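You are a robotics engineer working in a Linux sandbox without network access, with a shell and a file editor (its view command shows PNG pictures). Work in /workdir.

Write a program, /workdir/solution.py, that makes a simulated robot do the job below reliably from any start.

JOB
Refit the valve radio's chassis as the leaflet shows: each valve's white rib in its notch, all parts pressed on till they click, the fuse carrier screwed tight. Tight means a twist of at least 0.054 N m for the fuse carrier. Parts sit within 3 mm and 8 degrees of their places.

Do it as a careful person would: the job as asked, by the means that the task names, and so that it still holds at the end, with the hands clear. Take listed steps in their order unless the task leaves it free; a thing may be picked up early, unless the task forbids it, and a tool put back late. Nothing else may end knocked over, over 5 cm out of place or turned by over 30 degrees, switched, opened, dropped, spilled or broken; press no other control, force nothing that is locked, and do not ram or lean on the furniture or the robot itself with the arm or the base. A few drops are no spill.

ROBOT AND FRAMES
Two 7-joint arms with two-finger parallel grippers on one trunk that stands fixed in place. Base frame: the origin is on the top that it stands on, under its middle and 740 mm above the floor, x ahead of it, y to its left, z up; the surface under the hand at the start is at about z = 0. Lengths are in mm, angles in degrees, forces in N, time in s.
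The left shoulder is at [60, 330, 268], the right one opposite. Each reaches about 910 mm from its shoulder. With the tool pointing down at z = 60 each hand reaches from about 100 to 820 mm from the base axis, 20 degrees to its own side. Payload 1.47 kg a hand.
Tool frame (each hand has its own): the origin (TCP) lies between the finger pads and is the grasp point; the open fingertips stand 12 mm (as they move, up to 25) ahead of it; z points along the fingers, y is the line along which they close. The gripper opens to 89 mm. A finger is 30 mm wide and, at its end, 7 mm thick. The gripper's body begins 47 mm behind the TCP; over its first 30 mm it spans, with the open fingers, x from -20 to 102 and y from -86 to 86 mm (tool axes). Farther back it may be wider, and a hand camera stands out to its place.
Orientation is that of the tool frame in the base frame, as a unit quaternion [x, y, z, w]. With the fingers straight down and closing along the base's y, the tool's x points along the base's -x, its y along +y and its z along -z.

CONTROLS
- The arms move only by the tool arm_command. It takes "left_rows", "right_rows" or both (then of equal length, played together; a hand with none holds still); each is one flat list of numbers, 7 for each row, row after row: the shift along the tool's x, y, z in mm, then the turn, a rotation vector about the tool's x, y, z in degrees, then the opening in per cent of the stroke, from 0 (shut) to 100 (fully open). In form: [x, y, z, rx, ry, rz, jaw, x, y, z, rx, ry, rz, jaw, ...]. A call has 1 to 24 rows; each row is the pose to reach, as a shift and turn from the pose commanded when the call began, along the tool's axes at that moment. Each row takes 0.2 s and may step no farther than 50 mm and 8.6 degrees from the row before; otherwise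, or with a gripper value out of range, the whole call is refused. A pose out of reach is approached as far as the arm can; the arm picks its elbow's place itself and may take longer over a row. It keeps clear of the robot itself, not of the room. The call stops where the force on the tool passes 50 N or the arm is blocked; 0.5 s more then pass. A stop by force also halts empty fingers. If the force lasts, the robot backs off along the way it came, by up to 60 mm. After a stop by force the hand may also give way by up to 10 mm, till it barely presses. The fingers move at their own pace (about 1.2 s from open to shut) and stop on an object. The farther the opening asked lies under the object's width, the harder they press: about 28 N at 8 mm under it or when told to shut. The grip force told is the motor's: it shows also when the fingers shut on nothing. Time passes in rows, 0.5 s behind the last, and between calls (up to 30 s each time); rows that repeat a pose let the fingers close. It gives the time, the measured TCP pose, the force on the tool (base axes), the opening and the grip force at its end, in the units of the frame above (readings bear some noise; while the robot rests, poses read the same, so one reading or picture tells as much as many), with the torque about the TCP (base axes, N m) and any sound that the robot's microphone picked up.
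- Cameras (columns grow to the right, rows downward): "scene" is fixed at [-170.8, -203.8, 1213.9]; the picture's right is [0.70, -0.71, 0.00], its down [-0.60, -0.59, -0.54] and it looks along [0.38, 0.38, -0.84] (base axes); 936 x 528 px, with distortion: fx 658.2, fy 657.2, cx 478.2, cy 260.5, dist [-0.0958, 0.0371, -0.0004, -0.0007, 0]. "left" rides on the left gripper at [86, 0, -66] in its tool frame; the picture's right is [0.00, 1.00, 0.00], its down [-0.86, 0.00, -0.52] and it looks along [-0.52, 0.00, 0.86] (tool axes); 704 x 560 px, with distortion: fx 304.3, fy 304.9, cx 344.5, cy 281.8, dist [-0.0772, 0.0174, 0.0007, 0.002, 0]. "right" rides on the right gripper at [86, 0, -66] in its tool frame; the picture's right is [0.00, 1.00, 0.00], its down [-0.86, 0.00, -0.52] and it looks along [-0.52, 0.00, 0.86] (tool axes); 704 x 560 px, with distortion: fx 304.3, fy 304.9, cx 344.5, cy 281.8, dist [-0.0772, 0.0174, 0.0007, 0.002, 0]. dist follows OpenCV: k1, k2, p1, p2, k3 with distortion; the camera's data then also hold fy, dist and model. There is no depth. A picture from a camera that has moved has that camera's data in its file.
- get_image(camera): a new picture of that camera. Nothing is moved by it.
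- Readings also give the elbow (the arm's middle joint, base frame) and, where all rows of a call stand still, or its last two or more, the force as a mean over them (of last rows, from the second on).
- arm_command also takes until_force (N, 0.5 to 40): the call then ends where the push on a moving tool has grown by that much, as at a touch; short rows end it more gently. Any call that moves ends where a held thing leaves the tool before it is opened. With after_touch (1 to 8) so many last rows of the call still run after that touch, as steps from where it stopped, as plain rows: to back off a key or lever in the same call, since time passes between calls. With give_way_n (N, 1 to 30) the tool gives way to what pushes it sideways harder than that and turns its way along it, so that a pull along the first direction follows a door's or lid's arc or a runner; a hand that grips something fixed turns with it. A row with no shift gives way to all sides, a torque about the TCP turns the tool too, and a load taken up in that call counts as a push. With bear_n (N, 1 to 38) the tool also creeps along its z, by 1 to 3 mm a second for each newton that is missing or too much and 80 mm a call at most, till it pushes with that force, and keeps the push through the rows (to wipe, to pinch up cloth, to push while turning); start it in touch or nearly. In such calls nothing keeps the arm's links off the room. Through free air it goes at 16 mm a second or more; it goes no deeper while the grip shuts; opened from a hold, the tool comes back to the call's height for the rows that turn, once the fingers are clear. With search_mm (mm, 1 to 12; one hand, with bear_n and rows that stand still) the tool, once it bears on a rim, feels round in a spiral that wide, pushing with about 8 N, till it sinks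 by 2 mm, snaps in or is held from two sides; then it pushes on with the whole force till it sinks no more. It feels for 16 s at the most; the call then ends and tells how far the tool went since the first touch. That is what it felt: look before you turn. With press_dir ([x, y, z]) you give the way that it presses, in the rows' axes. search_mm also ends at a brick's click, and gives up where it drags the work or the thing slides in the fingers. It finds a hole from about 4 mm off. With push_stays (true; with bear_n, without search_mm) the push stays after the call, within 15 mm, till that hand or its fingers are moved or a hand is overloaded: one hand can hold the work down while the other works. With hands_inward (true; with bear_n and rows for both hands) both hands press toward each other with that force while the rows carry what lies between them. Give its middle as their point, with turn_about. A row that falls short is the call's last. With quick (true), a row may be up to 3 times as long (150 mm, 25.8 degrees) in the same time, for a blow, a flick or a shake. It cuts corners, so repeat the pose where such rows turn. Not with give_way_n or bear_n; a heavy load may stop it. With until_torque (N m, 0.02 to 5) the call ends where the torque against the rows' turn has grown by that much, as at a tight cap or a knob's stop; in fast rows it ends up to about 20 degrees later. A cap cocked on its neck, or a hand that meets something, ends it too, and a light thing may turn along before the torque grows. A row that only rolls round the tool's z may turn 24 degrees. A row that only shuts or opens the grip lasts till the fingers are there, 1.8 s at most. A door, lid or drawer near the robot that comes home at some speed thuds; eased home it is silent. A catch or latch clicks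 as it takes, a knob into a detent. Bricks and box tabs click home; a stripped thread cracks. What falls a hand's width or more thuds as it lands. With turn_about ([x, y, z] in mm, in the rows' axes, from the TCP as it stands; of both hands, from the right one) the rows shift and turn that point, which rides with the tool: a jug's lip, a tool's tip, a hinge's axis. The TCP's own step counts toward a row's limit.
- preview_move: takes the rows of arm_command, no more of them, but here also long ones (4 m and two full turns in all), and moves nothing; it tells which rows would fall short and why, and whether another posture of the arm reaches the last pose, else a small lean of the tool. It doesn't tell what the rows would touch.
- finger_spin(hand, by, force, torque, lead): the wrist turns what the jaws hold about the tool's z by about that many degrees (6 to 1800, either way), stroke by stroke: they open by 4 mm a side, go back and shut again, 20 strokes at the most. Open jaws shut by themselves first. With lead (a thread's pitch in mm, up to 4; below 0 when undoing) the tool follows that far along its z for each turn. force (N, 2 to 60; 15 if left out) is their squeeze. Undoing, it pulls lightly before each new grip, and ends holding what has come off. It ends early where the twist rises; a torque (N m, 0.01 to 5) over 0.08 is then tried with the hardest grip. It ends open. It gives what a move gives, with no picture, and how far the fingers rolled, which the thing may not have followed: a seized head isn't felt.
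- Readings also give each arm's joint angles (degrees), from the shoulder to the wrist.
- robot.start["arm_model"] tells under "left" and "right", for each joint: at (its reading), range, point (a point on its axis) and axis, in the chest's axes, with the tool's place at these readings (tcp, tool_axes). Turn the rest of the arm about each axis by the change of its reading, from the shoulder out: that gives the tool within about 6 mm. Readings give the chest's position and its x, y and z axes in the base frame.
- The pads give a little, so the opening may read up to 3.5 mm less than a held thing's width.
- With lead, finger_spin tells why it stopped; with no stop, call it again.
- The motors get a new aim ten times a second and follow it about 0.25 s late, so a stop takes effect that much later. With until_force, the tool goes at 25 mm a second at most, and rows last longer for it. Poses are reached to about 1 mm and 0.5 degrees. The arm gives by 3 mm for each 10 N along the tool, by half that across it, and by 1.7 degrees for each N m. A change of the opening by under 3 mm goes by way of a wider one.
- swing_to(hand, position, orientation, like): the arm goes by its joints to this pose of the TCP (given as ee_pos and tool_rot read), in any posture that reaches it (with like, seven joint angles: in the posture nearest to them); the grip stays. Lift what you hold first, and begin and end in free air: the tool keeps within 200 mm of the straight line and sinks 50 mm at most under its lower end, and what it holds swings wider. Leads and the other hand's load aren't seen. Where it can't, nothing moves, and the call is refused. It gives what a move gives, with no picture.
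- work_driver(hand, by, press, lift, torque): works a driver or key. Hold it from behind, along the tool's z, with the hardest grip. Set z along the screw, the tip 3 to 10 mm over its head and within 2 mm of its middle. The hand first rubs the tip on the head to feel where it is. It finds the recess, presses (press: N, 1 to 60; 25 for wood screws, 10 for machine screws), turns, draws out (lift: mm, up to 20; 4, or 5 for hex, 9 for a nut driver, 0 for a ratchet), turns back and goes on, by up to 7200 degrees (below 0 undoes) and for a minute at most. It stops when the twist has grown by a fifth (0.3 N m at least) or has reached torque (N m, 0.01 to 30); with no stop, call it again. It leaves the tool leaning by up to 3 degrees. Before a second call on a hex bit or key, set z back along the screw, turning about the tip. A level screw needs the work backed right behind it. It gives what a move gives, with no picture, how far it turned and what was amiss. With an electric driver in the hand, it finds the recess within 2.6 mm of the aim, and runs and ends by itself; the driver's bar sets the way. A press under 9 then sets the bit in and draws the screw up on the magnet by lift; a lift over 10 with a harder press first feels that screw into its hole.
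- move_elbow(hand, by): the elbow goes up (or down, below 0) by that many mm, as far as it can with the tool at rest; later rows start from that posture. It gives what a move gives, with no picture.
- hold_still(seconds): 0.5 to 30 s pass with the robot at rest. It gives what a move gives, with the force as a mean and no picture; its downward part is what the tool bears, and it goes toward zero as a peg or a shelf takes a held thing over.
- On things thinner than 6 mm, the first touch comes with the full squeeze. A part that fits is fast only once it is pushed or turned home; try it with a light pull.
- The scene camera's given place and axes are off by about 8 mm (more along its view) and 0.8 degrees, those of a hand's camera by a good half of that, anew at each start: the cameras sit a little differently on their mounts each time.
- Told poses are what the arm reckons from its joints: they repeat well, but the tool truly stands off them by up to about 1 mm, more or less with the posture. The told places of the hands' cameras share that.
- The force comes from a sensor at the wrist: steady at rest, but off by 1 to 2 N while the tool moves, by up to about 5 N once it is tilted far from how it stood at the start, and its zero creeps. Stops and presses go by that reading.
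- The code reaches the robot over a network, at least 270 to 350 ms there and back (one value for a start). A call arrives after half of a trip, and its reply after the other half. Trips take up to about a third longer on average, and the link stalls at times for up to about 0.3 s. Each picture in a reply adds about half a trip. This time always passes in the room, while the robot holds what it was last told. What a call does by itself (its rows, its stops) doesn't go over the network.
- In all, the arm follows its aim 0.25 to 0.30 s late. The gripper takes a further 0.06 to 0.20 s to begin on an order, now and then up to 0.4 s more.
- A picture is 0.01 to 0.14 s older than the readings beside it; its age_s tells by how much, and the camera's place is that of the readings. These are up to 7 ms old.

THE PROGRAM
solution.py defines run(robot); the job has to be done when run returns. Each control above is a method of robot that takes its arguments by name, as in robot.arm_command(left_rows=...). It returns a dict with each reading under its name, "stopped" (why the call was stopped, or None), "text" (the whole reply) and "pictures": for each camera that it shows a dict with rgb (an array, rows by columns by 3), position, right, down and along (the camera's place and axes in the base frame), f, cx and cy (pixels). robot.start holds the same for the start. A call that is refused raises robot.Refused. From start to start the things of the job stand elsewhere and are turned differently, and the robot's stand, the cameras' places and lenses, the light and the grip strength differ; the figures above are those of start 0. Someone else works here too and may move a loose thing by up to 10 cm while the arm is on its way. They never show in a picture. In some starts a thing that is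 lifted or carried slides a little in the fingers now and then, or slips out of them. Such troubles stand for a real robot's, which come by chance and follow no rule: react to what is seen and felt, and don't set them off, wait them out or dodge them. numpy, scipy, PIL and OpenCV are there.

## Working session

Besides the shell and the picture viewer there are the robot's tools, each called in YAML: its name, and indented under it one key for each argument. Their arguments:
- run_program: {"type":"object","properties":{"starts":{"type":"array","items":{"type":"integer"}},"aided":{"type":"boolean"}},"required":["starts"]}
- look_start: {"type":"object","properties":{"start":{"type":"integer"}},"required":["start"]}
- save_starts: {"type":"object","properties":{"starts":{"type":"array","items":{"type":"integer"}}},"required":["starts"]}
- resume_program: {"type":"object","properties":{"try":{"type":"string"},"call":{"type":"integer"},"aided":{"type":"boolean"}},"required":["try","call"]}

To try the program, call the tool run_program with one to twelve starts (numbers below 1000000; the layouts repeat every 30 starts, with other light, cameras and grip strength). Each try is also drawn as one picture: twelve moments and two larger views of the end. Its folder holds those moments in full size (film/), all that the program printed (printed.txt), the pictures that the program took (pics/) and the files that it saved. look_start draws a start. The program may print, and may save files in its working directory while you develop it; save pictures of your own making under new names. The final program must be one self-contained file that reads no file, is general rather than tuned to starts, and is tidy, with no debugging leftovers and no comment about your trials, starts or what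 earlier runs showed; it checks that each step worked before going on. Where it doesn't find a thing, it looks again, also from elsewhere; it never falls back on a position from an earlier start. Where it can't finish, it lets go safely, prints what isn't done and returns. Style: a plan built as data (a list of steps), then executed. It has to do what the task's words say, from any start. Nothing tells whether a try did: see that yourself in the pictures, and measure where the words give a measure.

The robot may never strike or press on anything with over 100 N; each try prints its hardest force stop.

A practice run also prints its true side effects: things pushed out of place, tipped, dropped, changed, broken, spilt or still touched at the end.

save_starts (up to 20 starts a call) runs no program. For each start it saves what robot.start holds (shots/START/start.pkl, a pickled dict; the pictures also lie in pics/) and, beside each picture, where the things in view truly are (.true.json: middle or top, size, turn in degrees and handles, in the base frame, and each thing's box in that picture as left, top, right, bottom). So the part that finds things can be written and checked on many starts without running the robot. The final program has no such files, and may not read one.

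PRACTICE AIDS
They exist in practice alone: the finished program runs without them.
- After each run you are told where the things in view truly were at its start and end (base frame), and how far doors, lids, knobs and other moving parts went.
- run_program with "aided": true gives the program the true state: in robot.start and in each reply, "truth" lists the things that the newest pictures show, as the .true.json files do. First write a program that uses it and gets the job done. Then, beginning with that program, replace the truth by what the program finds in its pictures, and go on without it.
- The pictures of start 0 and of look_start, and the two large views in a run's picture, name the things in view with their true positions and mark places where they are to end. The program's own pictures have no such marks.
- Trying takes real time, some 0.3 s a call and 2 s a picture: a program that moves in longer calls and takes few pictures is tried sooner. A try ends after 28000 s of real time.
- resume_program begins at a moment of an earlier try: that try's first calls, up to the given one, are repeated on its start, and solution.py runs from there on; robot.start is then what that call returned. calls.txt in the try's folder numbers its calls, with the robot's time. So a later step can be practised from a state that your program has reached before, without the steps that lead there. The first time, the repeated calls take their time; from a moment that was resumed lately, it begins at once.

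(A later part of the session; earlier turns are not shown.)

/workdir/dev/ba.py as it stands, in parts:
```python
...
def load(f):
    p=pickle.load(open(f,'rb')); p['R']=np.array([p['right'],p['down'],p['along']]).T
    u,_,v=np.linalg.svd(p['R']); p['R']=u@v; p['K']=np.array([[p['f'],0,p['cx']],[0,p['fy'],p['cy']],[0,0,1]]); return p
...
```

```bash
cd /workdir; ls -la . src dev; wc -l src/*; ls runs; du -sh runs
```

```text
.:
total 56
drwxr-xr-x  8 agent agent  4096 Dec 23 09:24 .
drwxr-xr-x 22 root  root   4096 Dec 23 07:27 ..
drwxr-xr-x  2 agent agent  4096 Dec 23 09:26 dev
drwxr-xr-x  2 agent agent  4096 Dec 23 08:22 pics
drwxr-xr-x 45 agent agent  4096 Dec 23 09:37 runs
drwxr-xr-x 32 agent agent  4096 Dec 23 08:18 shots
-rw-r--r--  1 agent agent 23365 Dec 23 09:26 solution.py
drwxr-xr-x  2 agent agent  4096 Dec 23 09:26 src
drwxr-xr-x  3 agent agent  4096 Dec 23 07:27 start0

dev:
total 59868
drwxr-xr-x 2 agent agent     4096 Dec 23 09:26 .
drwxr-xr-x 8 agent agent     4096 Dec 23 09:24 ..
-rw-r--r-- 1 agent agent     5069 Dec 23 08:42 ba.py
-rw-r--r-- 1 agent agent 47346565 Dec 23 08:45 ba8.pkl
-rw-r--r-- 1 agent agent     1243 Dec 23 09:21 drift.py
-rw-r--r-- 1 agent agent      568 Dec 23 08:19 e1.py
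-rw-r--r-- 1 agent agent     1111 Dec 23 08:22 e2.py
-rw-r--r-- 1 agent agent     1259 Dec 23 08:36 e3.py
-rw-r--r-- 1 agent agent     6206 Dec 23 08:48 e4.py
-rw-r--r-- 1 agent agent     2618 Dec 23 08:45 fitc.py
-rw-r--r-- 1 agent agent     2825 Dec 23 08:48 kin.py
-rw-r--r-- 1 agent agent      809 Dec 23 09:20 leaf.json
-rw-r--r-- 1 agent agent 13867452 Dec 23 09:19 leaf.pkl
-rw-r--r-- 1 agent agent     1428 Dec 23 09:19 leaf.py
-rw-r--r-- 1 agent agent     2695 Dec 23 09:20 leaf2.py
-rw-r--r-- 1 agent agent     1836 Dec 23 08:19 lib0.py
-rw-r--r-- 1 agent agent     1123 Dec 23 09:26 mock0.py
-rw-r--r-- 1 agent agent      954 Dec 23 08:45 orth.py
-rw-r--r-- 1 agent agent     1431 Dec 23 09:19 ov.py
-rw-r--r-- 1 agent agent     3004 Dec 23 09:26 s1.py
-rw-r--r-- 1 agent agent      913 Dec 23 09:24 t1.py

src:
total 36
drwxr-xr-x 2 agent agent 4096 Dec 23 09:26 .
drwxr-xr-x 8 agent agent 4096 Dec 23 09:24 ..
-rw-r--r-- 1 agent agent  526 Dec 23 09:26 a_head.py
-rw-r--r-- 1 agent agent 9350 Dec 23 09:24 b_arm.py
-rw-r--r-- 1 agent agent 9679 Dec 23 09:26 c_move.py
   19 src/a_head.py
  197 src/b_arm.py
  192 src/c_move.py
  408 total
002_start1
004_start8
005_start8
006_start1
006_start15
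006_start8
006_start9
007_start2
007_start3
007_start38
007_start68
007_start7
007_start8
008_start0
008_start1
008_start10
008_start11
008_start2
008_start3
008_start4
008_start5
008_start6
008_start7
008_start8
008_start9
009_start12
009_start13
009_start14
009_start15
009_start16
009_start17
009_start18
009_start19
009_start20
009_start21
009_start22
009_start23
010_start24
010_start25
010_start26
010_start27
010_start28
010_start29
1.4G	runs
```

```bash
cd /workdir; cat src/a_head.py src/b_arm.py src/c_move.py
```

```text
"""Refit the valve radio's chassis as the leaflet shows.

The job is the list PLAN. The hand cameras find the chassis and the loose parts; each part is then
picked up, brought over its place, pressed home and checked. Lengths are mm, angles degrees.
"""
import base64
import heapq
import itertools
import math
import re
import zlib
from collections import namedtuple
from dataclasses import dataclass, field

import cv2
import numpy as np
from scipy.optimize import least_squares
from scipy.spatial.transform import Rotation

# ---------------------------------------------------------------- geometry

UP = np.array([0.0, 0.0, 1.0])


def turn(axis, degrees):
    """Rotation matrices about a coordinate axis (0, 1 or 2)."""
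    angle = np.radians(np.asarray(degrees, float))
    i, j = (axis + 1) % 3, (axis + 2) % 3
    matrix = np.zeros(angle.shape + (3, 3))
    matrix[..., axis, axis] = 1
    matrix[..., i, i] = matrix[..., j, j] = np.cos(angle)
    matrix[..., j, i] = np.sin(angle)
    matrix[..., i, j] = -np.sin(angle)
    return matrix


def spin(vector):
    """The rotation matrix of a rotation vector in degrees."""
    return cv2.Rodrigues(np.radians(np.asarray(vector, float)))[0]


def spin_of(matrix):
    return Rotation.from_matrix(matrix).as_rotvec(degrees=True)


def length(vector):
    return np.linalg.norm(vector, axis=-1)


def unit(vector):
    return vector / np.maximum(length(vector), 1e-9)[..., None]


def wrap(degrees, period=360):
    return (degrees + period / 2) % period - period / 2


def bearing(vector):
    return np.degrees(np.arctan2(vector[..., 1], vector[..., 0]))


def tool_axes(yaw, pitch):
    """The tool pointing down, its camera toward yaw + 180, leaning about the closing axis."""
    return turn(2, yaw) @ turn(1, pitch + 180)


# ---------------------------------------------------------------- the arms' shape

HANDS = ("left", "right")
OTHER = {"left": "right", "right": "left"}
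SHOULDER = {"left": np.array([60.0, 330, 268]), "right": np.array([60.0, -330, 268])}
JOINT_SIGN = {"left": np.array([-1.0, 1, -1, -1, -1, 1, -1]), "right": np.array([1.0, 1, 1, -1, 1, 1, 1])}
JOINT_ZERO = np.array([0, 0, 0, 180.0, 0, 0, 0])
JOINT_LOW = np.array([-175.0, -116, -175, -3, -175, -95, -175])
JOINT_HIGH = np.array([175.0, 118, 175, 181, 175, 178, 175])
LINKS = (((0, 0, 0), 0), ((0, 0, 0), -90), ((0, -293, 0), 90), ((52.5, 0, 0), 90),
         ((77.5, -342.5, 0), 90), ((0, 0, 0), 90), ((76, 97, 0), -90))
FLANGE = 150.0
FULL_OPENING = 88.8

# Balls that cover the right arm: link, x, y, z in the link's frame, radius.
ARM_BALLS = np.array([
    (0, 0, 0, -240, 52), (0, 0, 0, -195, 48), (0, 0, 0, -150, 48), (0, 0, 0, -105, 48),
    (0, 0, 0, -55, 48), (0, 0, 0, 0, 52), (0, 0, 45, 0, 52), (0, 0, 88, 0, 50),
    (1, 0, -55, 88, 48), (1, 0, -115, 80, 48), (1, 0, -130, 10, 50), (1, 0, -175, 0, 48),
    (2, 0, 0, -65, 48), (2, 15, 0, -20, 48), (2, 52, 0, 0, 50), (2, 52, -50, 0, 50),
    (3, 0, 0, 80, 48), (3, 40, -50, 78, 42), (3, 75, -90, 60, 46), (3, 77, -88, 0, 46),
    (3, 77, -140, 0, 44), (3, 77, -190, 0, 44),
    (4, 0, 25, -110, 34), (4, 0, 60, -60, 32), (4, 0, 55, 0, 42), (4, 0, 0, 0, 44),
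    (5, 35, 0, -10, 44), (5, 76, -25, 0, 44), (5, 76, 20, 0, 44), (5, 76, 60, 0, 42)], float)
ARM_LINK = ARM_BALLS[:, 0].astype(int)
# Balls that cover the gripper's body and its camera: x, y, z in the tool frame, radius.
BODY_BALLS = np.array(
    [(x, y, -65, 18) for x in (-4, 16) for y in (-35, -12, 12, 35)]
    + [(0, y, z, 38) for y in (-14, 14) for z in (-100, -140)]
    + [(-46, y, z, 17) for y in (-9, 9) for z in (-92, -114)]
    + [(x, y, z, 15) for x, z in ((84, -82), (95, -76), (104, -96)) for y in (-10, 10)]
    + [(60, 0, -110, 14)], float)


def fingertip(opening):
    """How far the fingertips stand ahead of the TCP."""
    return -30.0 + math.sqrt(55.0 ** 2 - (opening / 2 - 9) ** 2)


def hand_balls(opening):
    """Balls that cover the whole gripper at this opening."""
    half, tip = opening / 2, fingertip(opening)
    finger = [(x, half + y, tip - z, 3.5) for x in (-11.5, -4, 4, 11.5)
              for y, z in ((3.5, 3.5), (8.5, 12))]
    finger += [(x, half + 8, tip - z, 4) for x in (-11, 11) for z in (23, 34)]
    finger += [(x, half + 9, tip - 46, 8) for x in (-7, 7)]
    finger += [(0, half + 26, tip - 60, 9), (0, 45 + 0.37 * opening, tip - 70 - 0.1 * opening, 9)]
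    finger = np.array(finger)
    return np.r_[BODY_BALLS, finger, finger * (1, -1, 1, 1)]


def link_frames(hand, joints):
    """Origins and axes of the seven links and of the tool, for any array of postures."""
    angles = np.asarray(joints, float) * JOINT_SIGN[hand] + JOINT_ZERO
    origin, axes, origins, frames = SHOULDER[hand], np.eye(3), [], []
    for i, (offset, twist) in enumerate(LINKS):
        origin = origin + axes @ np.array(offset, float)
        axes = axes @ turn(0, twist) @ turn(2, angles[..., i])
        origins.append(np.broadcast_to(origin, angles.shape[:-1] + (3,)))
        frames.append(axes)
    return np.stack(origins + [origin + FLANGE * axes[..., 2]], -2), np.stack(frames + [axes], -3)


def tool_pose(hand, joints):
    origins, frames = link_frames(hand, joints)
    return origins[..., 7, :], frames[..., 7, :, :]


def carry_balls(balls, position, axes):
    """Balls given in a frame, put into the base frame."""
    centres = position[..., None, :] + balls[:, :3] @ np.swapaxes(axes, -1, -2)
    return np.concatenate([centres, np.broadcast_to(balls[:, 3:], centres.shape[:-1] + (1,))], -1)


def arm_balls(hand, joints):
    origins, frames = link_frames(hand, joints)
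    offsets = ARM_BALLS[:, 1:4].copy()
    if hand == "left":
        offsets[np.arange(len(offsets)), 1 + ARM_LINK % 2] *= -1
    centres = origins[..., ARM_LINK, :] + (frames[..., ARM_LINK, :, :] @ offsets[..., None])[..., 0]
    return np.concatenate([centres, np.broadcast_to(ARM_BALLS[:, 4:], centres.shape[:-1] + (1,))], -1)


def ball_gap(some, others):
    """The least distance between two sets of balls."""
    a, b = some[..., :3], others[..., :3]
    squares = (a * a).sum(-1)[..., None] + (b * b).sum(-1)[..., None, :] - 2 * a @ np.swapaxes(b, -1, -2)
    return (np.sqrt(np.maximum(squares, 0)) - some[..., None, 3] - others[..., None, :, 3]).min((-1, -2))


def own_gap(arm, hand):
    """The least distance between the parts of one arm that can meet."""
    return np.min([ball_gap(hand, arm[..., :23, :]), ball_gap(arm[..., 22:, :], arm[..., :14, :]),
                   ball_gap(arm[..., 19:22, :], arm[..., :10, :])], 0)


def postures(hand, position, axes):
    """All postures that reach the given poses, over a grid of last joint angles (NaN: none)."""
    last = np.arange(-171.0, 172, 3)
    position, axes = position[..., None, :], axes[..., None, :, :]
    wrist_axes = axes @ turn(2, -last) @ turn(0, 90)
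    reach = position - FLANGE * axes[..., 2] - wrist_axes @ np.array([76.0, 97, 0]) - SHOULDER[hand]
    upper, fore, found = math.hypot(293, 52.5), math.hypot(342.5, 77.5), []
    with np.errstate(invalid="ignore", divide="ignore"):
        bend = np.arccos((length(reach) ** 2 - upper ** 2 - fore ** 2) / (2 * upper * fore))
        q4 = np.degrees(math.atan2(293, 52.5) + math.atan2(342.5, 77.5) - bend)
        elbow_axes = turn(0, 90) @ turn(2, q4)
        line3 = unit(np.array([52.5, 0, 293]) + elbow_axes @ np.array([77.5, -342.5, 0]))
        cos5 = -(elbow_axes[..., 1] * line3).sum(-1)
        side3 = -elbow_axes[..., 1] - cos5[..., None] * line3
        line = unit(reach)
        cos6 = (wrist_axes[..., 2] * line).sum(-1)
        side6 = unit(wrist_axes[..., 2] - cos6[..., None] * line)
        swivel = (-cos5 / length(side3) * cos6 / np.sqrt(1 - cos6 ** 2))[..., None]
        frame3 = np.stack([line3, unit(side3), np.cross(line3, unit(side3))], -2)
        for branch in (1, -1):
            side = swivel * side6 + branch * np.sqrt(1 - swivel ** 2) * np.cross(line, side6)
            top = np.stack([line, side, np.cross(line, side)], -1) @ frame3
            rest = np.swapaxes(top @ elbow_axes @ turn(0, 90), -1, -2) @ wrist_axes
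            q5, q6 = np.arctan2(rest[..., 0, 2], -rest[..., 1, 2]), np.arctan2(rest[..., 2, 0], rest[..., 2, 1])
            for flip in (1, -1):
                angles = (np.arctan2(flip * top[..., 1, 2], flip * top[..., 0, 2]),
                          flip * np.arccos(top[..., 2, 2].clip(-1, 1)),
                          np.arctan2(flip * top[..., 2, 1], -flip * top[..., 2, 0]),
                          np.radians(q4), q5, q6, np.radians(last) + 0 * q5)
                found.append((np.degrees(np.stack(angles, -1)) - JOINT_ZERO) * JOINT_SIGN[hand])
        found = np.concatenate(found, -2)
        found[~((found > JOINT_LOW + 3) & (found < JOINT_HIGH - 3)).all(-1)] = np.nan
    return found


def glide(hand, joints, shift, steps=4):
    """The postures along a straight move of the tool, by least joint motion (NaN: out of reach)."""
    joints = np.array(joints, float)
    start, axes = tool_pose(hand, joints)
    way = []
    for k in range(1, steps + 1):
        for _ in range(3):
            origins, frames = link_frames(hand, joints)
            hinges = frames[..., :7, :, 2] * JOINT_SIGN[hand][:, None]
            rates = np.concatenate([np.cross(hinges, origins[..., 7:, :] - origins[..., :7, :]), 200 * hinges], -1)
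            error = np.concatenate([start + shift * k / steps - origins[..., 7, :],
                                    100 * np.cross(frames[..., 7, :, :], axes, axis=-2).sum(-1)], -1)
            effort = np.linalg.solve(np.swapaxes(rates, -1, -2) @ rates + 20 * np.eye(6), error[..., None])
            joints = joints + np.degrees(rates @ effort)[..., 0].clip(-20, 20)
        good = (length(error) < 2) & ((joints > JOINT_LOW + 2) & (joints < JOINT_HIGH - 2)).all(-1)
        way.append(np.where(good[..., None], joints, np.nan))
    return np.stack(way, -2)


# ---------------------------------------------------------------- moving clear of the room

class Trouble(Exception):
    """A step did not go as planned."""


def prism(centre, half, yaw, top, rounding=0.0):
    """An upright obstacle whose footprint is a rectangle widened by a radius."""
    return (centre[0], centre[1], half[0], half[1], yaw, rounding, top)


def prism_gaps(balls, prisms):
    """The distance of each ball from the nearest of the prisms."""
    x, y, half_x, half_y, yaw, rounding, top = np.asarray(prisms, np.float32).T
    balls = balls.astype(np.float32)
    cos, sin = np.cos(np.radians(yaw)), np.sin(np.radians(yaw))
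    dx, dy = balls[..., 0:1] - x, balls[..., 1:2] - y
    a, b = abs(dx * cos + dy * sin) - half_x, abs(dy * cos - dx * sin) - half_y
    side = np.hypot(np.maximum(a, 0), np.maximum(b, 0)) + np.minimum(np.maximum(a, b), 0) - rounding
    above = balls[..., 2:3] - top
    gaps = np.hypot(np.maximum(side, 0), np.maximum(above, 0)) + np.minimum(np.maximum(side, above), 0)
    return gaps.min(-1) - balls[..., 3]


def posture_cost(joints):
    """How awkward a posture is: twisted, folded over at the wrist or near a joint's end."""
    room = np.minimum(joints - JOINT_LOW, JOINT_HIGH - joints)
    return (0.25 * abs(joints[..., 2]) + 0.25 * abs(joints[..., 4]) + 0.5 * np.maximum(10 - joints[..., 5], 0)
            + np.maximum(15 - room, 0).sum(-1))


def swing_time(start, goal):
    return 1.5 + abs(goal - start).max(-1) / 55


class Arms:
    """Both arms: their last readings, straight moves, and swings that keep clear of the room."""

    def __init__(self, robot):
        self.robot = robot
        self.reply = robot.start
        self.aim = {hand: self.pose(hand) for hand in HANDS}
        self.jaw = {hand: FULL_OPENING for hand in HANDS}
        self.load = {hand: np.zeros((0, 4)) for hand in HANDS}
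        self.sounds = []

    def pose(self, hand):
        return (np.array(self.reply[hand + "_ee_pos"], float),
                Rotation.from_quat(self.reply[hand + "_tool_rot"]).as_matrix())

    def joints(self, hand):
        return np.array(self.reply[hand + "_joint angles"], float)

    def opening(self, hand):
        return self.reply[hand + "_opening"]

    def force(self, hand):
        return np.array(self.reply[hand + "_wrist_force"], float)

    def balls(self, hand, joints=None):
        """Balls that cover an arm with its gripper and load, as it stands or in another posture."""
        joints = self.joints(hand) if joints is None else joints
        gripper = np.r_[hand_balls(self.opening(hand)), self.load[hand]]
        return np.concatenate([arm_balls(hand, joints), carry_balls(gripper, *tool_pose(hand, joints))], -2)

    def note(self, reply):
        self.reply = reply
        for line in re.findall(r"heard: (.*)", reply["text"]):
            self.sounds += re.findall(r"\w+", line)
        return reply["stopped"]

    def move(self, hand, position=None, axes=None, jaw=None, step=45.0, dwell=0, **options):
        """Go straight to a pose; returns why the move was stopped, or None."""
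        self.jaw[hand] = self.jaw[hand] if jaw is None else min(max(jaw, 0.0), FULL_OPENING)
        position = self.aim[hand][0] if position is None else np.asarray(position, float)
        axes = self.aim[hand][1] if axes is None else axes
        while True:
            origin, frame = self.aim[hand]
            change = np.r_[(position - origin) @ frame, spin_of(frame.T @ axes)]
            count = max(1, math.ceil(max(length(change[:3]) / step, length(change[3:]) / 8) - 1e-6))
            done = min(count, 24 - dwell)
            rows = [float(value) for k in [*range(1, done + 1)] + [done] * dwell
                    for value in (*(change * k / count), 100 * (self.jaw[hand] / FULL_OPENING))]
            stopped = self.note(self.robot.arm_command(**{hand + "_rows": rows}, **options))
            change *= done / count
            self.aim[hand] = (origin + frame @ change[:3], frame @ spin(change[3:]))
            astray = length(self.pose(hand)[0] - self.aim[hand][0]) > 8
            if stopped or astray or "bear_n" in options:
                self.aim[hand] = self.pose(hand)
                return stopped or ("fell short" if astray and "bear_n" not in options else None)
            if done == count:
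                return None

    def gaps(self, hand, joints, obstacles, gripper, others):
        """Room to spare in these postures: to the obstacles, within the arm, to the other arm."""
        arm, tool = arm_balls(hand, joints), carry_balls(gripper, *tool_pose(hand, joints))
        moving = np.concatenate([arm[..., 6:, :], tool], -2)
        outer = prism_gaps(moving, obstacles)
        outer[..., :len(ARM_BALLS) - 6] -= 5
        return np.stack([np.minimum(outer.min(-1), (moving[..., 2] - moving[..., 3]).min(-1) + 20),
                         own_gap(arm, tool[..., :len(gripper) - len(self.load[hand]), :]),
                         ball_gap(moving, others)], -1)

    def route(self, hand, goal, obstacles, barred=()):
        """Postures to swing through to the goal, or None where there is no clear way."""
        start, others = self.joints(hand), self.balls(OTHER[hand])
        gripper = np.r_[hand_balls(self.opening(hand)), self.load[hand]]
        ends = np.array([start, goal])
        nodes = [ends, glide(hand, ends, 90 * UP, 2)[:, -1], glide(hand, ends, 200 * UP)[:, -1]]
        for share, (q2, q4) in itertools.product((0, 0.25, 0.5, 0.75, 1), ((-10, 115), (-25, 125), (5, 100))):
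            q1, q7 = ((1 - share) * start + share * goal)[[0, 6]]
            nodes.append([(q1, q2, 0, q4, 0, 180 - q4 - q2, q7)])
        raised = np.concatenate(nodes[1:3])
        for blend in (0.35, 0.65):
            nodes.append([(1 - blend) * raised[2] + blend * raised[3]])
        for node, q7 in itertools.product(raised[2:], ends[:, 6]):
            nodes.append([(*node[:6], q7)])
        nodes = np.concatenate(nodes)
        nodes = np.r_[ends, nodes[2:][~np.isnan(nodes[2:]).any(-1)]]
        wanted = np.array([22.0, 30, 45])
        spare = self.gaps(hand, nodes, obstacles, gripper, others)
        usable = [i for i in range(len(nodes)) if i < 2 or (spare[i] >= wanted).all()]

        def clear(i, j):
            if any(abs(nodes[i] - a).max() < 8 and abs(nodes[j] - b).max() < 8 for a, b in barred):
                return False
            share = np.linspace(0, 1, 4 + int(abs(nodes[j] - nodes[i]).max() / 4))[:, None]
            way = (1 - share) * nodes[i] + share * nodes[j]
            track = tool_pose(hand, way)[0]
            line = unit(track[-1] - track[0])
            along = ((track - track[0]) @ line).clip(0, length(track[-1] - track[0]))
            if (length(track - track[0] - along[:, None] * line).max() > 175
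                    or track[:, 2].min() < min(track[0, 2], track[-1, 2]) - 38):
                return False
            need = np.minimum(wanted, np.minimum(spare[i] - 3 + 60 * share, spare[j] - 3 + 60 * (1 - share)))
            return (self.gaps(hand, way, obstacles, gripper, others) >= need).all()

        queue, reached = [(0.0, 0.0, (0,))], set()
        while queue:
            _, cost, path = heapq.heappop(queue)
            last = path[-1]
            if last in reached or (len(path) > 1 and not clear(path[-2], last)):
                continue
            if last == 1:
                return nodes[list(path[1:])]
            reached.add(last)
            for node in usable:
                if node not in reached:
                    total = cost + swing_time(nodes[last], nodes[node])
                    rest = 0 if node == 1 else swing_time(nodes[node], goal)
                    heapq.heappush(queue, (total + rest, total, path + (node,)))
        return None

    def swing(self, hand, goal, obstacles):
        """Bring an arm into a posture by way of free air."""
        barred = []
        for _ in range(6):
            if abs(self.joints(hand) - goal).max() < 0.3:
                return
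            way = self.route(hand, goal, obstacles, barred)
            if way is None:
                break
            for joints in way:
                position, axes = tool_pose(hand, joints)
                try:
                    stopped = self.note(self.robot.swing_to(
                        hand=hand, position=position.tolist(), like=joints.tolist(),
                        orientation=Rotation.from_matrix(axes).as_quat().tolist()))
                except self.robot.Refused:
                    barred.append((self.joints(hand), joints))
                    break
                self.aim[hand] = self.pose(hand) if stopped else (position, axes)
                if stopped:
                    raise Trouble(f"the {hand} arm's swing was stopped: {stopped}")
            else:
                return
        raise Trouble(f"the {hand} arm finds no clear way")

    def settle(self, hand, positions, axes, obstacles, gripper, others, keep=5):
        """For each pose the handiest clear posture and its cost (infinite: there is none)."""
        found = postures(hand, positions, axes)
        costs = np.nan_to_num(posture_cost(found), nan=np.inf)
        order = np.argsort(costs, -1)[:, :3 * keep:3]
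        found, costs = np.take_along_axis(found, order[..., None], 1), np.take_along_axis(costs, order, 1)
        real = np.isfinite(costs)
        if real.any():
            spare = self.gaps(hand, found[real], obstacles, gripper, others)
            costs[real] += np.where((spare >= (25, 30, 45)).all(-1), np.maximum(60 - spare, 0).sum(-1) / 4, np.inf)
        best = costs.argmin(-1)
        return found[np.arange(len(best)), best], costs.min(-1)
```

```bash
cd /workdir; cat dev/s1.py; cat dev/ba.py; cat dev/fitc.py
```

```text
import os,json,pickle
LEAF=%s
def room_prisms(leaf,wall):
    x,y,yaw=leaf; P=[prism((0,wall+1000),(3000,1000),0,3000),prism((x+190+1000,0),(1000,3000),0,3000),prism((0,0),(10,0),0,800,45)]
    for z in range(0,270,30):
        P.append(prism(np.array([x,y,0])+turn(2,yaw)@[.577*z+100,0,0],(100,212),yaw,z+30))
    P.append(prism((x,y-1250),(150,550),0,330)); P.append(prism((350,y),(330,900),0,120))
    return P
CAM=np.array([86,0,-66.]); CAMR=np.array([[0,1,0],[-.857,0,-.515],[-.515,0,.857]]).T
def run(robot):
    n=int(re.findall(r'start(\d+)',os.getcwd())[-1]); rng=np.random.default_rng(n); leaf=LEAF[str(n%%30)]
    A=Arms(robot); ob=room_prisms(leaf,max(leaf[1]+545,A.balls('left')[:,1].max()+60)); T=robot.start['truth']; T=T['things'] if isinstance(T,dict) else T
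    ch=np.array([t for t in T if 'chassis' in t['name']][0]['centre']); parts=[np.array(t['centre']) for t in T if 'chassis' not in t['name']]
    out=[]
    def shot(h,tag):
        r=robot.get_image(camera=h); p=dict(r['pictures'][h]); p.update(hand=h,tag=tag,truth=r.get('truth'),tcp=A.pose(h),joints={k:A.joints(k) for k in HANDS},opening={k:A.opening(k) for k in HANDS}); p['rgb']=cv2.imencode('.png',p['rgb'])[1]; out.append(p); pickle.dump(out,open('views.pkl','wb'))
    def park(h):
        s=1 if h=='left' else -1
        for q1 in (-10,10,30,-30):
            q=np.array([q1,-25,0,135,0,70,A.joints(h)[6]])
            if (A.gaps(h,q,ob,hand_balls(88),A.balls(OTHER[h]))>25).all():
                try: A.swing(h,q,ob); return
                except Trouble as e: print(e)
    def look(h,target,dist,tag,yaws=None,pitches=(0,),row=0):
        Y,Pt=np.meshgrid(np.arange(0,360,15.) if yaws is None else yaws,pitches); R=tool_axes(Y.ravel(),Pt.ravel()); d=R@CAMR@unit(np.array([rng.uniform(-.25,.25),-.25+row,1])); pos=target-d*dist-R@CAM
        q,c=A.settle(h,pos,R,ob,hand_balls(88),A.balls(OTHER[h])); c=c+rng.uniform(0,25,len(c))+3*np.nan_to_num(swing_time(A.joints(h),q))
        for i in np.argsort(c)[:3]:
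            if c[i]>110: break
            try: A.swing(h,q[i],ob)
            except Trouble as e: print(e); continue
            A.move(h,jaw=rng.choice([88,88,50,42,36,30]) if tag=='part' else 88,dwell=2); shot(h,tag); return True
        return False
    for h in ('left','right'):
        park(OTHER[h]); s=1 if h=='left' else -1
        for dy in ((380,200) if s>0 else (-150,-330)):
            for x in (130,420):
                look(h,np.array([x,leaf[1]+dy,0]),rng.uniform(400,460),'survey',pitches=(0,15))
        for k in range(4): look(h,ch+rng.uniform(-40,40,3)*[1,1,0],rng.uniform(260,340),'chassis',yaws=np.arange(0,90,15.)+90*k,pitches=(0,-15,15)) or look(h,ch,rng.uniform(380,520),'chassis',yaws=np.arange(0,90,15.)+90*k,pitches=(0,-15,-30))
        mine=[p for p in parts if (p[1]>ch[1])==(s>0)]
        for i in rng.permutation(len(mine))[:5]: look(h,mine[i]+rng.uniform(-30,30,3)*[1,1,0],rng.uniform(230,300),'part',pitches=(0,0,-15,15))
    print(len(out),'views',A.reply['time'])
import pickle,glob,cv2,numpy as np,sys
from scipy.spatial.transform import Rotation as Rot
from scipy.optimize import least_squares
from scipy.sparse import lil_matrix
def load(f):
    p=pickle.load(open(f,'rb')); p['R']=np.array([p['right'],p['down'],p['along']]).T
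    u,_,v=np.linalg.svd(p['R']); p['R']=u@v; p['K']=np.array([[p['f'],0,p['cx']],[0,p['fy'],p['cy']],[0,0,1]]); return p
def projc(X,f,fy,cx,cy,d):
    x=X[...,0]/X[...,2]; y=X[...,1]/X[...,2]; r=x*x+y*y; k=1+d[0]*r+d[1]*r*r
    return np.stack([f*(x*k+2*d[2]*x*y+d[3]*(r+2*x*x))+cx, fy*(y*k+d[2]*(r+2*y*y)+2*d[3]*x*y)+cy],-1)
def proj(p,X): return projc((np.asarray(X,float)-p['position'])@p['R'],p['f'],p['fy'],p['cx'],p['cy'],p['dist'])
def rays(p,uv):
    n=cv2.undistortPointsIter(np.asarray(uv,'f8').reshape(-1,1,2),p['K'],np.array(p['dist']),None,None,(3,30,1e-9)).reshape(-1,2)
    d=np.c_[n,np.ones(len(n))]@p['R'].T; return d/np.linalg.norm(d,axis=1,keepdims=True)
def ortho(p,z,x0,x1,y0,y1,s):
    X,Y=np.meshgrid(np.arange(x0,x1,s),np.arange(y0,y1,s),indexing='ij')
    P=np.stack([X,Y,np.full_like(X,z)],-1); uv=proj(p,P).astype('f4')
    c=(P-p['position'])@p['R']; ok=(c[...,2]>0)&(np.hypot(c[...,0],c[...,1])<1.9*c[...,2])&(uv[...,0]>0)&(uv[...,0]<p['rgb'].shape[1]-1)&(uv[...,1]>0)&(uv[...,1]<p['rgb'].shape[0]-1)
    return cv2.remap(p['rgb'],uv[...,0],uv[...,1],cv2.INTER_CUBIC)*ok[...,None].astype('u1'),ok,uv
if __name__=='__main__':
    P=[load(f) for f in sorted(glob.glob('runs/005_start8/c*.pkl'))]
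    sift=cv2.SIFT_create(contrastThreshold=0.02,enable_precise_upscale=True); F=[]
    for p in P:
        o,ok,uv=ortho(p,38,200,480,-110,310,0.4)
        ok&=(uv[...,1]<335)
        k,d=sift.detectAndCompute(cv2.cvtColor(o,cv2.COLOR_RGB2GRAY),cv2.erode(ok.astype('u1'),np.ones((15,15))))
        q=np.array([a.pt for a in k]); W=np.c_[200+q[:,1]*.4,-110+q[:,0]*.4,np.full(len(q),38.)]
        F.append((W,proj(p,W),d))
    par={}
    def find(a):
        while par.setdefault(a,a)!=a: a=par[a]
        return a
    for i in range(len(P)):
        for j in range(i+1,len(P)):
            m=(np.linalg.norm(F[i][0][:,None]-F[j][0][None],axis=2)<14).astype('u1')
            for mm in cv2.BFMatcher().knnMatch(F[i][2],F[j][2],2,mask=m):
                if len(mm)==2 and mm[0].distance<0.55*mm[1].distance and mm[0].distance<130: par[find((i,mm[0].queryIdx))]=find((j,mm[0].trainIdx))
    tr={}
    for a in list(par): tr.setdefault(find(a),[]).append(a)
    tr=[t for t in tr.values() if len(t)>=5 and len({a for a,_ in t})==len(t)]
    print(len(tr),sum(map(len,tr)))
    ci=np.array([a for t in tr for a,_ in t]); pi=np.array([n for n,t in enumerate(tr) for _ in t]); ob=np.array([F[a][1][b] for t in tr for a,b in t])
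    X0=np.array([np.mean([F[a][0][b] for a,b in t],0) for t in tr]); N=len(P)
    C=np.array([p['position'] for p in P]); R=np.array([p['R'] for p in P]); p0=P[0]
    def cams(x):
        e=x[12:12+6*N].reshape(N,6)
        return C+R@x[:3]+e[:,:3], Rot.from_rotvec(e[:,3:],degrees=True).as_matrix()@R@Rot.from_rotvec(x[3:6],degrees=True).as_matrix()
    def res(x,keep):
        c,r=cams(x); X=x[12+6*N:].reshape(-1,3)
        q=np.einsum('ni,nij->nj',X[pi]-c[ci],r[ci])
        e=projc(q,p0['f']+x[6],p0['fy']+x[7],p0['cx']+x[8],p0['cy']+x[9],p0['dist']+np.array([x[10],x[11],0,0,0])*.001)-ob
        return np.r_[(e*keep[:,None]).ravel()/.25,(x[12:12+6*N].reshape(N,6)/[.4,.4,.4,.1,.1,.1]).ravel(),x[6:12]/float(sys.argv[1])]
    x=np.r_[np.zeros(12+6*N),X0.ravel()]
    keep=np.ones(len(ob))
    import scipy.sparse as sp, scipy.sparse.linalg as sl
    for it in range(12):
        r0=res(x,keep); M=2*len(ob); I=[];Jc=[];V=[]
        def add(rows,cols,v): I.append(rows);Jc.append(cols);V.append(v)
        for k in range(12):
            d=np.zeros(len(x)); d[k]=1e-4; v=(res(x+d,keep)-r0)/1e-4; add(np.arange(len(r0)),np.full(len(r0),k),v)
        for k in range(6):
            d=np.zeros(len(x)); d[12+k:12+6*N:6]=1e-4; v=(res(x+d,keep)-r0)/1e-4
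            add(np.arange(M),np.repeat(12+6*ci+k,2),v[:M]); rr=M+6*np.arange(N)+k; add(rr,12+6*np.arange(N)+k,v[rr])
        for k in range(3):
            d=np.zeros(len(x)); d[12+6*N+k::3]=1e-4; v=(res(x+d,keep)-r0)/1e-4; add(np.arange(M),np.repeat(12+6*N+3*pi+k,2),v[:M])
        J=sp.csr_matrix((np.concatenate(V),(np.concatenate(I),np.concatenate(Jc))),shape=(len(r0),len(x)))
        x=x-sl.spsolve((J.T@J+1e-4*sp.eye(len(x))).tocsc(),J.T@r0)
        e=np.linalg.norm(res(x,np.ones(len(ob)))[:M].reshape(-1,2),axis=1)*.25
        keep=1/np.sqrt(1+(e/max(.4,4*.6**it))**2)
    np.set_printoptions(precision=2,suppress=True,linewidth=150)
    print('he',x[:12],'err med',np.median(e)); print(x[12:12+6*N].reshape(N,6).std(0))
    X=x[12+6*N:].reshape(-1,3); h,b=np.histogram(X[:,2],np.arange(30,46,.5)); print(list(zip(b,h)))
    m=abs(X[:,2]-b[h.argmax()]-.25)<.8; print('plane',np.linalg.lstsq(np.c_[X[m,0]-340,X[m,1]-100,np.ones(m.sum())]*[.01,.01,1],X[m,2],rcond=None)[0])
    c,r=cams(x)
    for i,p in enumerate(P): p['position']=c[i]; p['R']=r[i]
    pickle.dump(P,open('dev/ba8.pkl','wb'))
import sys; sys.path.insert(0,'dev')
from ba import *
import warnings; warnings.simplefilter('ignore')
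P=pickle.load(open('dev/ba8.pkl','rb'))
for p in P: p['g']=cv2.GaussianBlur(np.sqrt(p['rgb'].astype('f4')),(0,0),.6)
def W(u,v,z): return np.stack([340+v,100-u,z+0*u],-1)
def samp(p,uv): return cv2.remap(p['g'],uv[...,0].astype('f4'),uv[...,1].astype('f4'),cv2.INTER_LINEAR)
def fit(curve,x0,w=(4,2.5,1.5,1.5)):
    x=np.array(x0,float)
    for ww in w:
        obs=[]
        for p in P:
            X,T=curve(x); a=proj(p,X); b=proj(p,X+T*.1); t=b-a; t/=np.linalg.norm(t,axis=1,keepdims=True); n=np.c_[t[:,1],-t[:,0]]
            c=(X-p['position'])@p['R']
            ok=(a[:,0]>15)&(a[:,0]<690)&(a[:,1]>15)&(a[:,1]<330)&(c[:,2]>.5*np.linalg.norm(c,axis=1))
            if ok.sum()<5: continue
            s=np.arange(-ww-.5,ww+.6,.25); v=samp(p,a[:,None]+n[:,None]*s[None,:,None])
            g=np.linalg.norm(v[:,4:]-v[:,:-4],axis=2); k=g.argmax(1); ok&=(k>0)&(k<g.shape[1]-1)&(g.max(1)>.35)
            obs.append((p,ok,n,a+n*s[2:-2][k][:,None]))
        f=lambda x:np.concatenate([((proj(p,curve(x)[0])-e)*n).sum(1)[ok] for p,ok,n,e in obs])
        r=least_squares(f,x,loss='cauchy',f_scale=.4); x=r.x
    return x,np.median(abs(r.fun)),len(r.fun)
th=np.linspace(0,2*np.pi,48,endpoint=False)
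circ=lambda x:(W(x[0]+x[3]*np.cos(th),x[1]+x[3]*np.sin(th),x[2]),W(-np.sin(th),np.cos(th),0)-W(0*th,0*th,0))
def rect(x):
    s=np.linspace(-.8,.8,12); o=np.ones(12); a=np.r_[s,s,o,-o]; b=np.r_[o,-o,s,s]; tu=np.r_[o,o,0*o,0*o]
    return W(x[0]+x[3]*a,x[1]+x[4]*b,x[2]),W(tu,1-tu,0)-W(0*a,0*a,0)
def stack(z,u,v,h,s=.25):
    S=[]
    for p in P:
        o,ok,uv=ortho(p,z,340+v-h,340+v+h,100-u-h,100-u+h,s); ok&=uv[...,1]<335
        if ok.mean()>.8: S.append(np.where(ok[...,None],o,np.nan).astype('f4'))
    return np.nan_to_num(np.nanmedian(S,0))[::-1,::-1]
if __name__=='__main__':
    np.set_printoptions(precision=2,suppress=True)
    for u,v,r in [(-135,74,22.5),(-72,74,22.5),(-135,11,23.5),(-15,11,23.5),(105,11,23.5),(-148,-63,15),(-103,-63,15),(-58,-63,15)]:
        print(fit(circ,[u,v,45,r]))
    rows=[]
    for u,v,zs in [(-15,11,range(48,64,2)),(45,74,range(48,64,2)),(45,11,(48,51,54,70,80,85,88,91)),(-103,-63,range(58,74,2)),(69,-81,range(48,64,2)),(110,75,range(80,100,2)[:8]),(148,75,range(82,100,2)[:8])]:
        ims=[]
        for z in zs:
            o=np.ascontiguousarray((255*(stack(z,u,v,24,.2)/200).clip(0,1)**.6).astype('u1')[:,:,::-1]); cv2.putText(o,str(z),(4,18),0,.6,(0,255,255),2); ims.append(o)
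        rows.append(np.hstack(ims))
    cv2.imwrite('pics/t.png',np.vstack(rows))
```

```bash
cd /workdir; cat > dev/vw.py <<'E'
import pickle,glob,cv2,numpy as np
def folder(n): return (glob.glob(f'/workdir/runs/008_start{n}')+glob.glob(f'/workdir/runs/009_start{n}')+glob.glob(f'/workdir/runs/010_start{n}'))[0]
def views(n):
    V=pickle.load(open(folder(n)+'/views.pkl','rb'))
    for p in V: p['rgb']=cv2.imdecode(p['rgb'],1)
    return V
def sheet(ims,cols,scale=1.0):
    ims=[cv2.resize(i,None,fx=scale,fy=scale,interpolation=cv2.INTER_AREA) if scale!=1 else i for i in ims]
    h=max(i.shape[0] for i in ims); w=max(i.shape[1] for i in ims)
    S=np.zeros((h*((len(ims)+cols-1)//cols),w*cols,3),'u1')
    for k,i in enumerate(ims): S[k//cols*h:k//cols*h+i.shape[0],k%cols*w:k%cols*w+i.shape[1]]=i
    return S
def save(S,name='t'): cv2.imwrite(f'/workdir/pics/{name}.png',np.ascontiguousarray(S[...,::-1]))
E
python3 -c "
import sys; sys.path.insert(0,'dev')
from vw import *
V=views(3); print([(p['hand'][0],p['tag']) for p in V]); print(V[0]['truth'])
save(sheet([p['rgb'] for p in V[:12]],4,0.7))
"; ls runs/008_start3 runs/008_start3/pics | head -40
```

```text
[('l', 'survey'), ('l', 'survey'), ('l', 'survey'), ('l', 'survey'), ('l', 'chassis'), ('l', 'chassis'), ('l', 'chassis'), ('l', 'chassis'), ('l', 'part'), ('l', 'part'), ('l', 'part'), ('l', 'part'), ('l', 'part'), ('r', 'survey'), ('r', 'survey'), ('r', 'survey'), ('r', 'survey'), ('r', 'chassis'), ('r', 'chassis'), ('r', 'chassis'), ('r', 'chassis'), ('r', 'part'), ('r', 'part'), ('r', 'part'), ('r', 'part'), ('r', 'part')]
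[{'name': 'radio chassis', 'centre': [209.0, 23.0, 48.0], 'size': [350.0, 215.0, 95.0], 'yaw': -89.0, 'tilt': 0, 'foot_top_z': [0.0, 95.0]}, {'name': 'red valve', 'centre': [442.0, 110.0, 38.0], 'size': [29.0, 30.0, 76.0], 'yaw': -70.0, 'tilt': 0, 'foot_top_z': [0.0, 76.0]}, {'name': 'screening can', 'centre': [382.0, 16.0, 32.0], 'size': [39.0, 39.0, 64.0], 'yaw': 89.0, 'tilt': 0, 'foot_top_z': [0.0, 64.0]}, {'name': 'gold valve', 'centre': [125.0, 443.0, 38.0], 'size': [29.0, 30.0, 76.0], 'yaw': -111.0, 'tilt': 0, 'foot_top_z': [0.0, 76.0]}, {'name': 'screening can', 'centre': [515.0, -232.0, 32.0], 'size': [39.0, 39.0, 64.0], 'yaw': 35.0, 'tilt': 0, 'foot_top_z': [0.0, 64.0]}, {'name': 'blue valve', 'centre': [250.0, 368.0, 38.0], 'size': [29.0, 30.0, 76.0], 'yaw': -22.0, 'tilt': 0, 'foot_top_z': [0.0, 76.0]}, {'name': 'screening can', 'centre': [253.0, -214.0, 32.0], 'size': [39.0, 39.0, 64.0], 'yaw': -76.0, 'tilt': 0, 'foot_top_z': [0.0, 64.0]}, {'name': 'square filter can', 'centre': [325.0, -208.0, 26.0], 'size': [31.0, 31.0, 52.0], 'yaw': -123.0, 'tilt': 0, 'foot_top_z': [0.0, 52.0]}, {'name': 'square filter can', 'centre': [407.0, -176.0, 26.0], 'size': [31.0, 31.0, 52.0], 'yaw': 147.0, 'tilt': 0, 'foot_top_z': [0.0, 52.0]}, {'name': 'black valve', 'centre': [364.0, 249.0, 48.0], 'size': [41.0, 41.0, 96.0], 'yaw': -89.0, 'tilt': 0, 'foot_top_z': [0.0, 96.0]}, {'name': 'silver valve', 'centre': [389.0, 172.0, 46.0], 'size': [33.0, 33.0, 92.0], 'yaw': -134.0, 'tilt': 0, 'foot_top_z': [0.0, 92.0]}, {'name': 'orange capacitor', 'centre': [458.0, -45.0, 29.0], 'size': [25.0, 25.0, 58.0], 'yaw': -177.0, 'tilt': 0, 'foot_top_z': [0.0, 58.0]}, {'name': 'orange capacitor', 'centre': [346.0, -275.0, 29.0], 'size': [25.0, 25.0, 58.0], 'yaw': -86.0, 'tilt': 0, 'foot_top_z':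 [0.0, 58.0]}, {'name': 'fuse carrier', 'centre': [175.0, 285.0, 14.0], 'size': [19.0, 19.0, 28.0], 'yaw': -65.0, 'tilt': 0, 'foot_top_z': [0.0, 28.0]}, {'name': 'white voltage link', 'centre': [364.0, -41.0, 12.0], 'size': [14.0, 24.0, 24.0], 'yaw': 137.0, 'tilt': 0, 'foot_top_z': [0.0, 24.0]}, {'name': 'green wave coil', 'centre': [264.0, 257.0, 18.0], 'size': [21.0, 21.0, 36.0], 'yaw': 159.0, 'tilt': 0, 'foot_top_z': [0.0, 36.0]}]
runs/008_start3:
calls.txt
film
film.png
pics
printed.txt
solution.py
views.pkl

runs/008_start3/pics:
000_left.json
000_left.png
000_right.json
000_right.png
000_scene.json
000_scene.png
005_left.json
005_left.png
009_left.json
009_left.png
012_left.json
012_left.png
016_left.json
016_left.png
020_left.json
020_left.png
023_left.json
023_left.png
027_left.json
027_left.png
031_left.json
031_left.png
035_left.json
035_left.png
039_left.json
039_left.png
042_left.json
042_left.png
046_left.json
046_left.png
```

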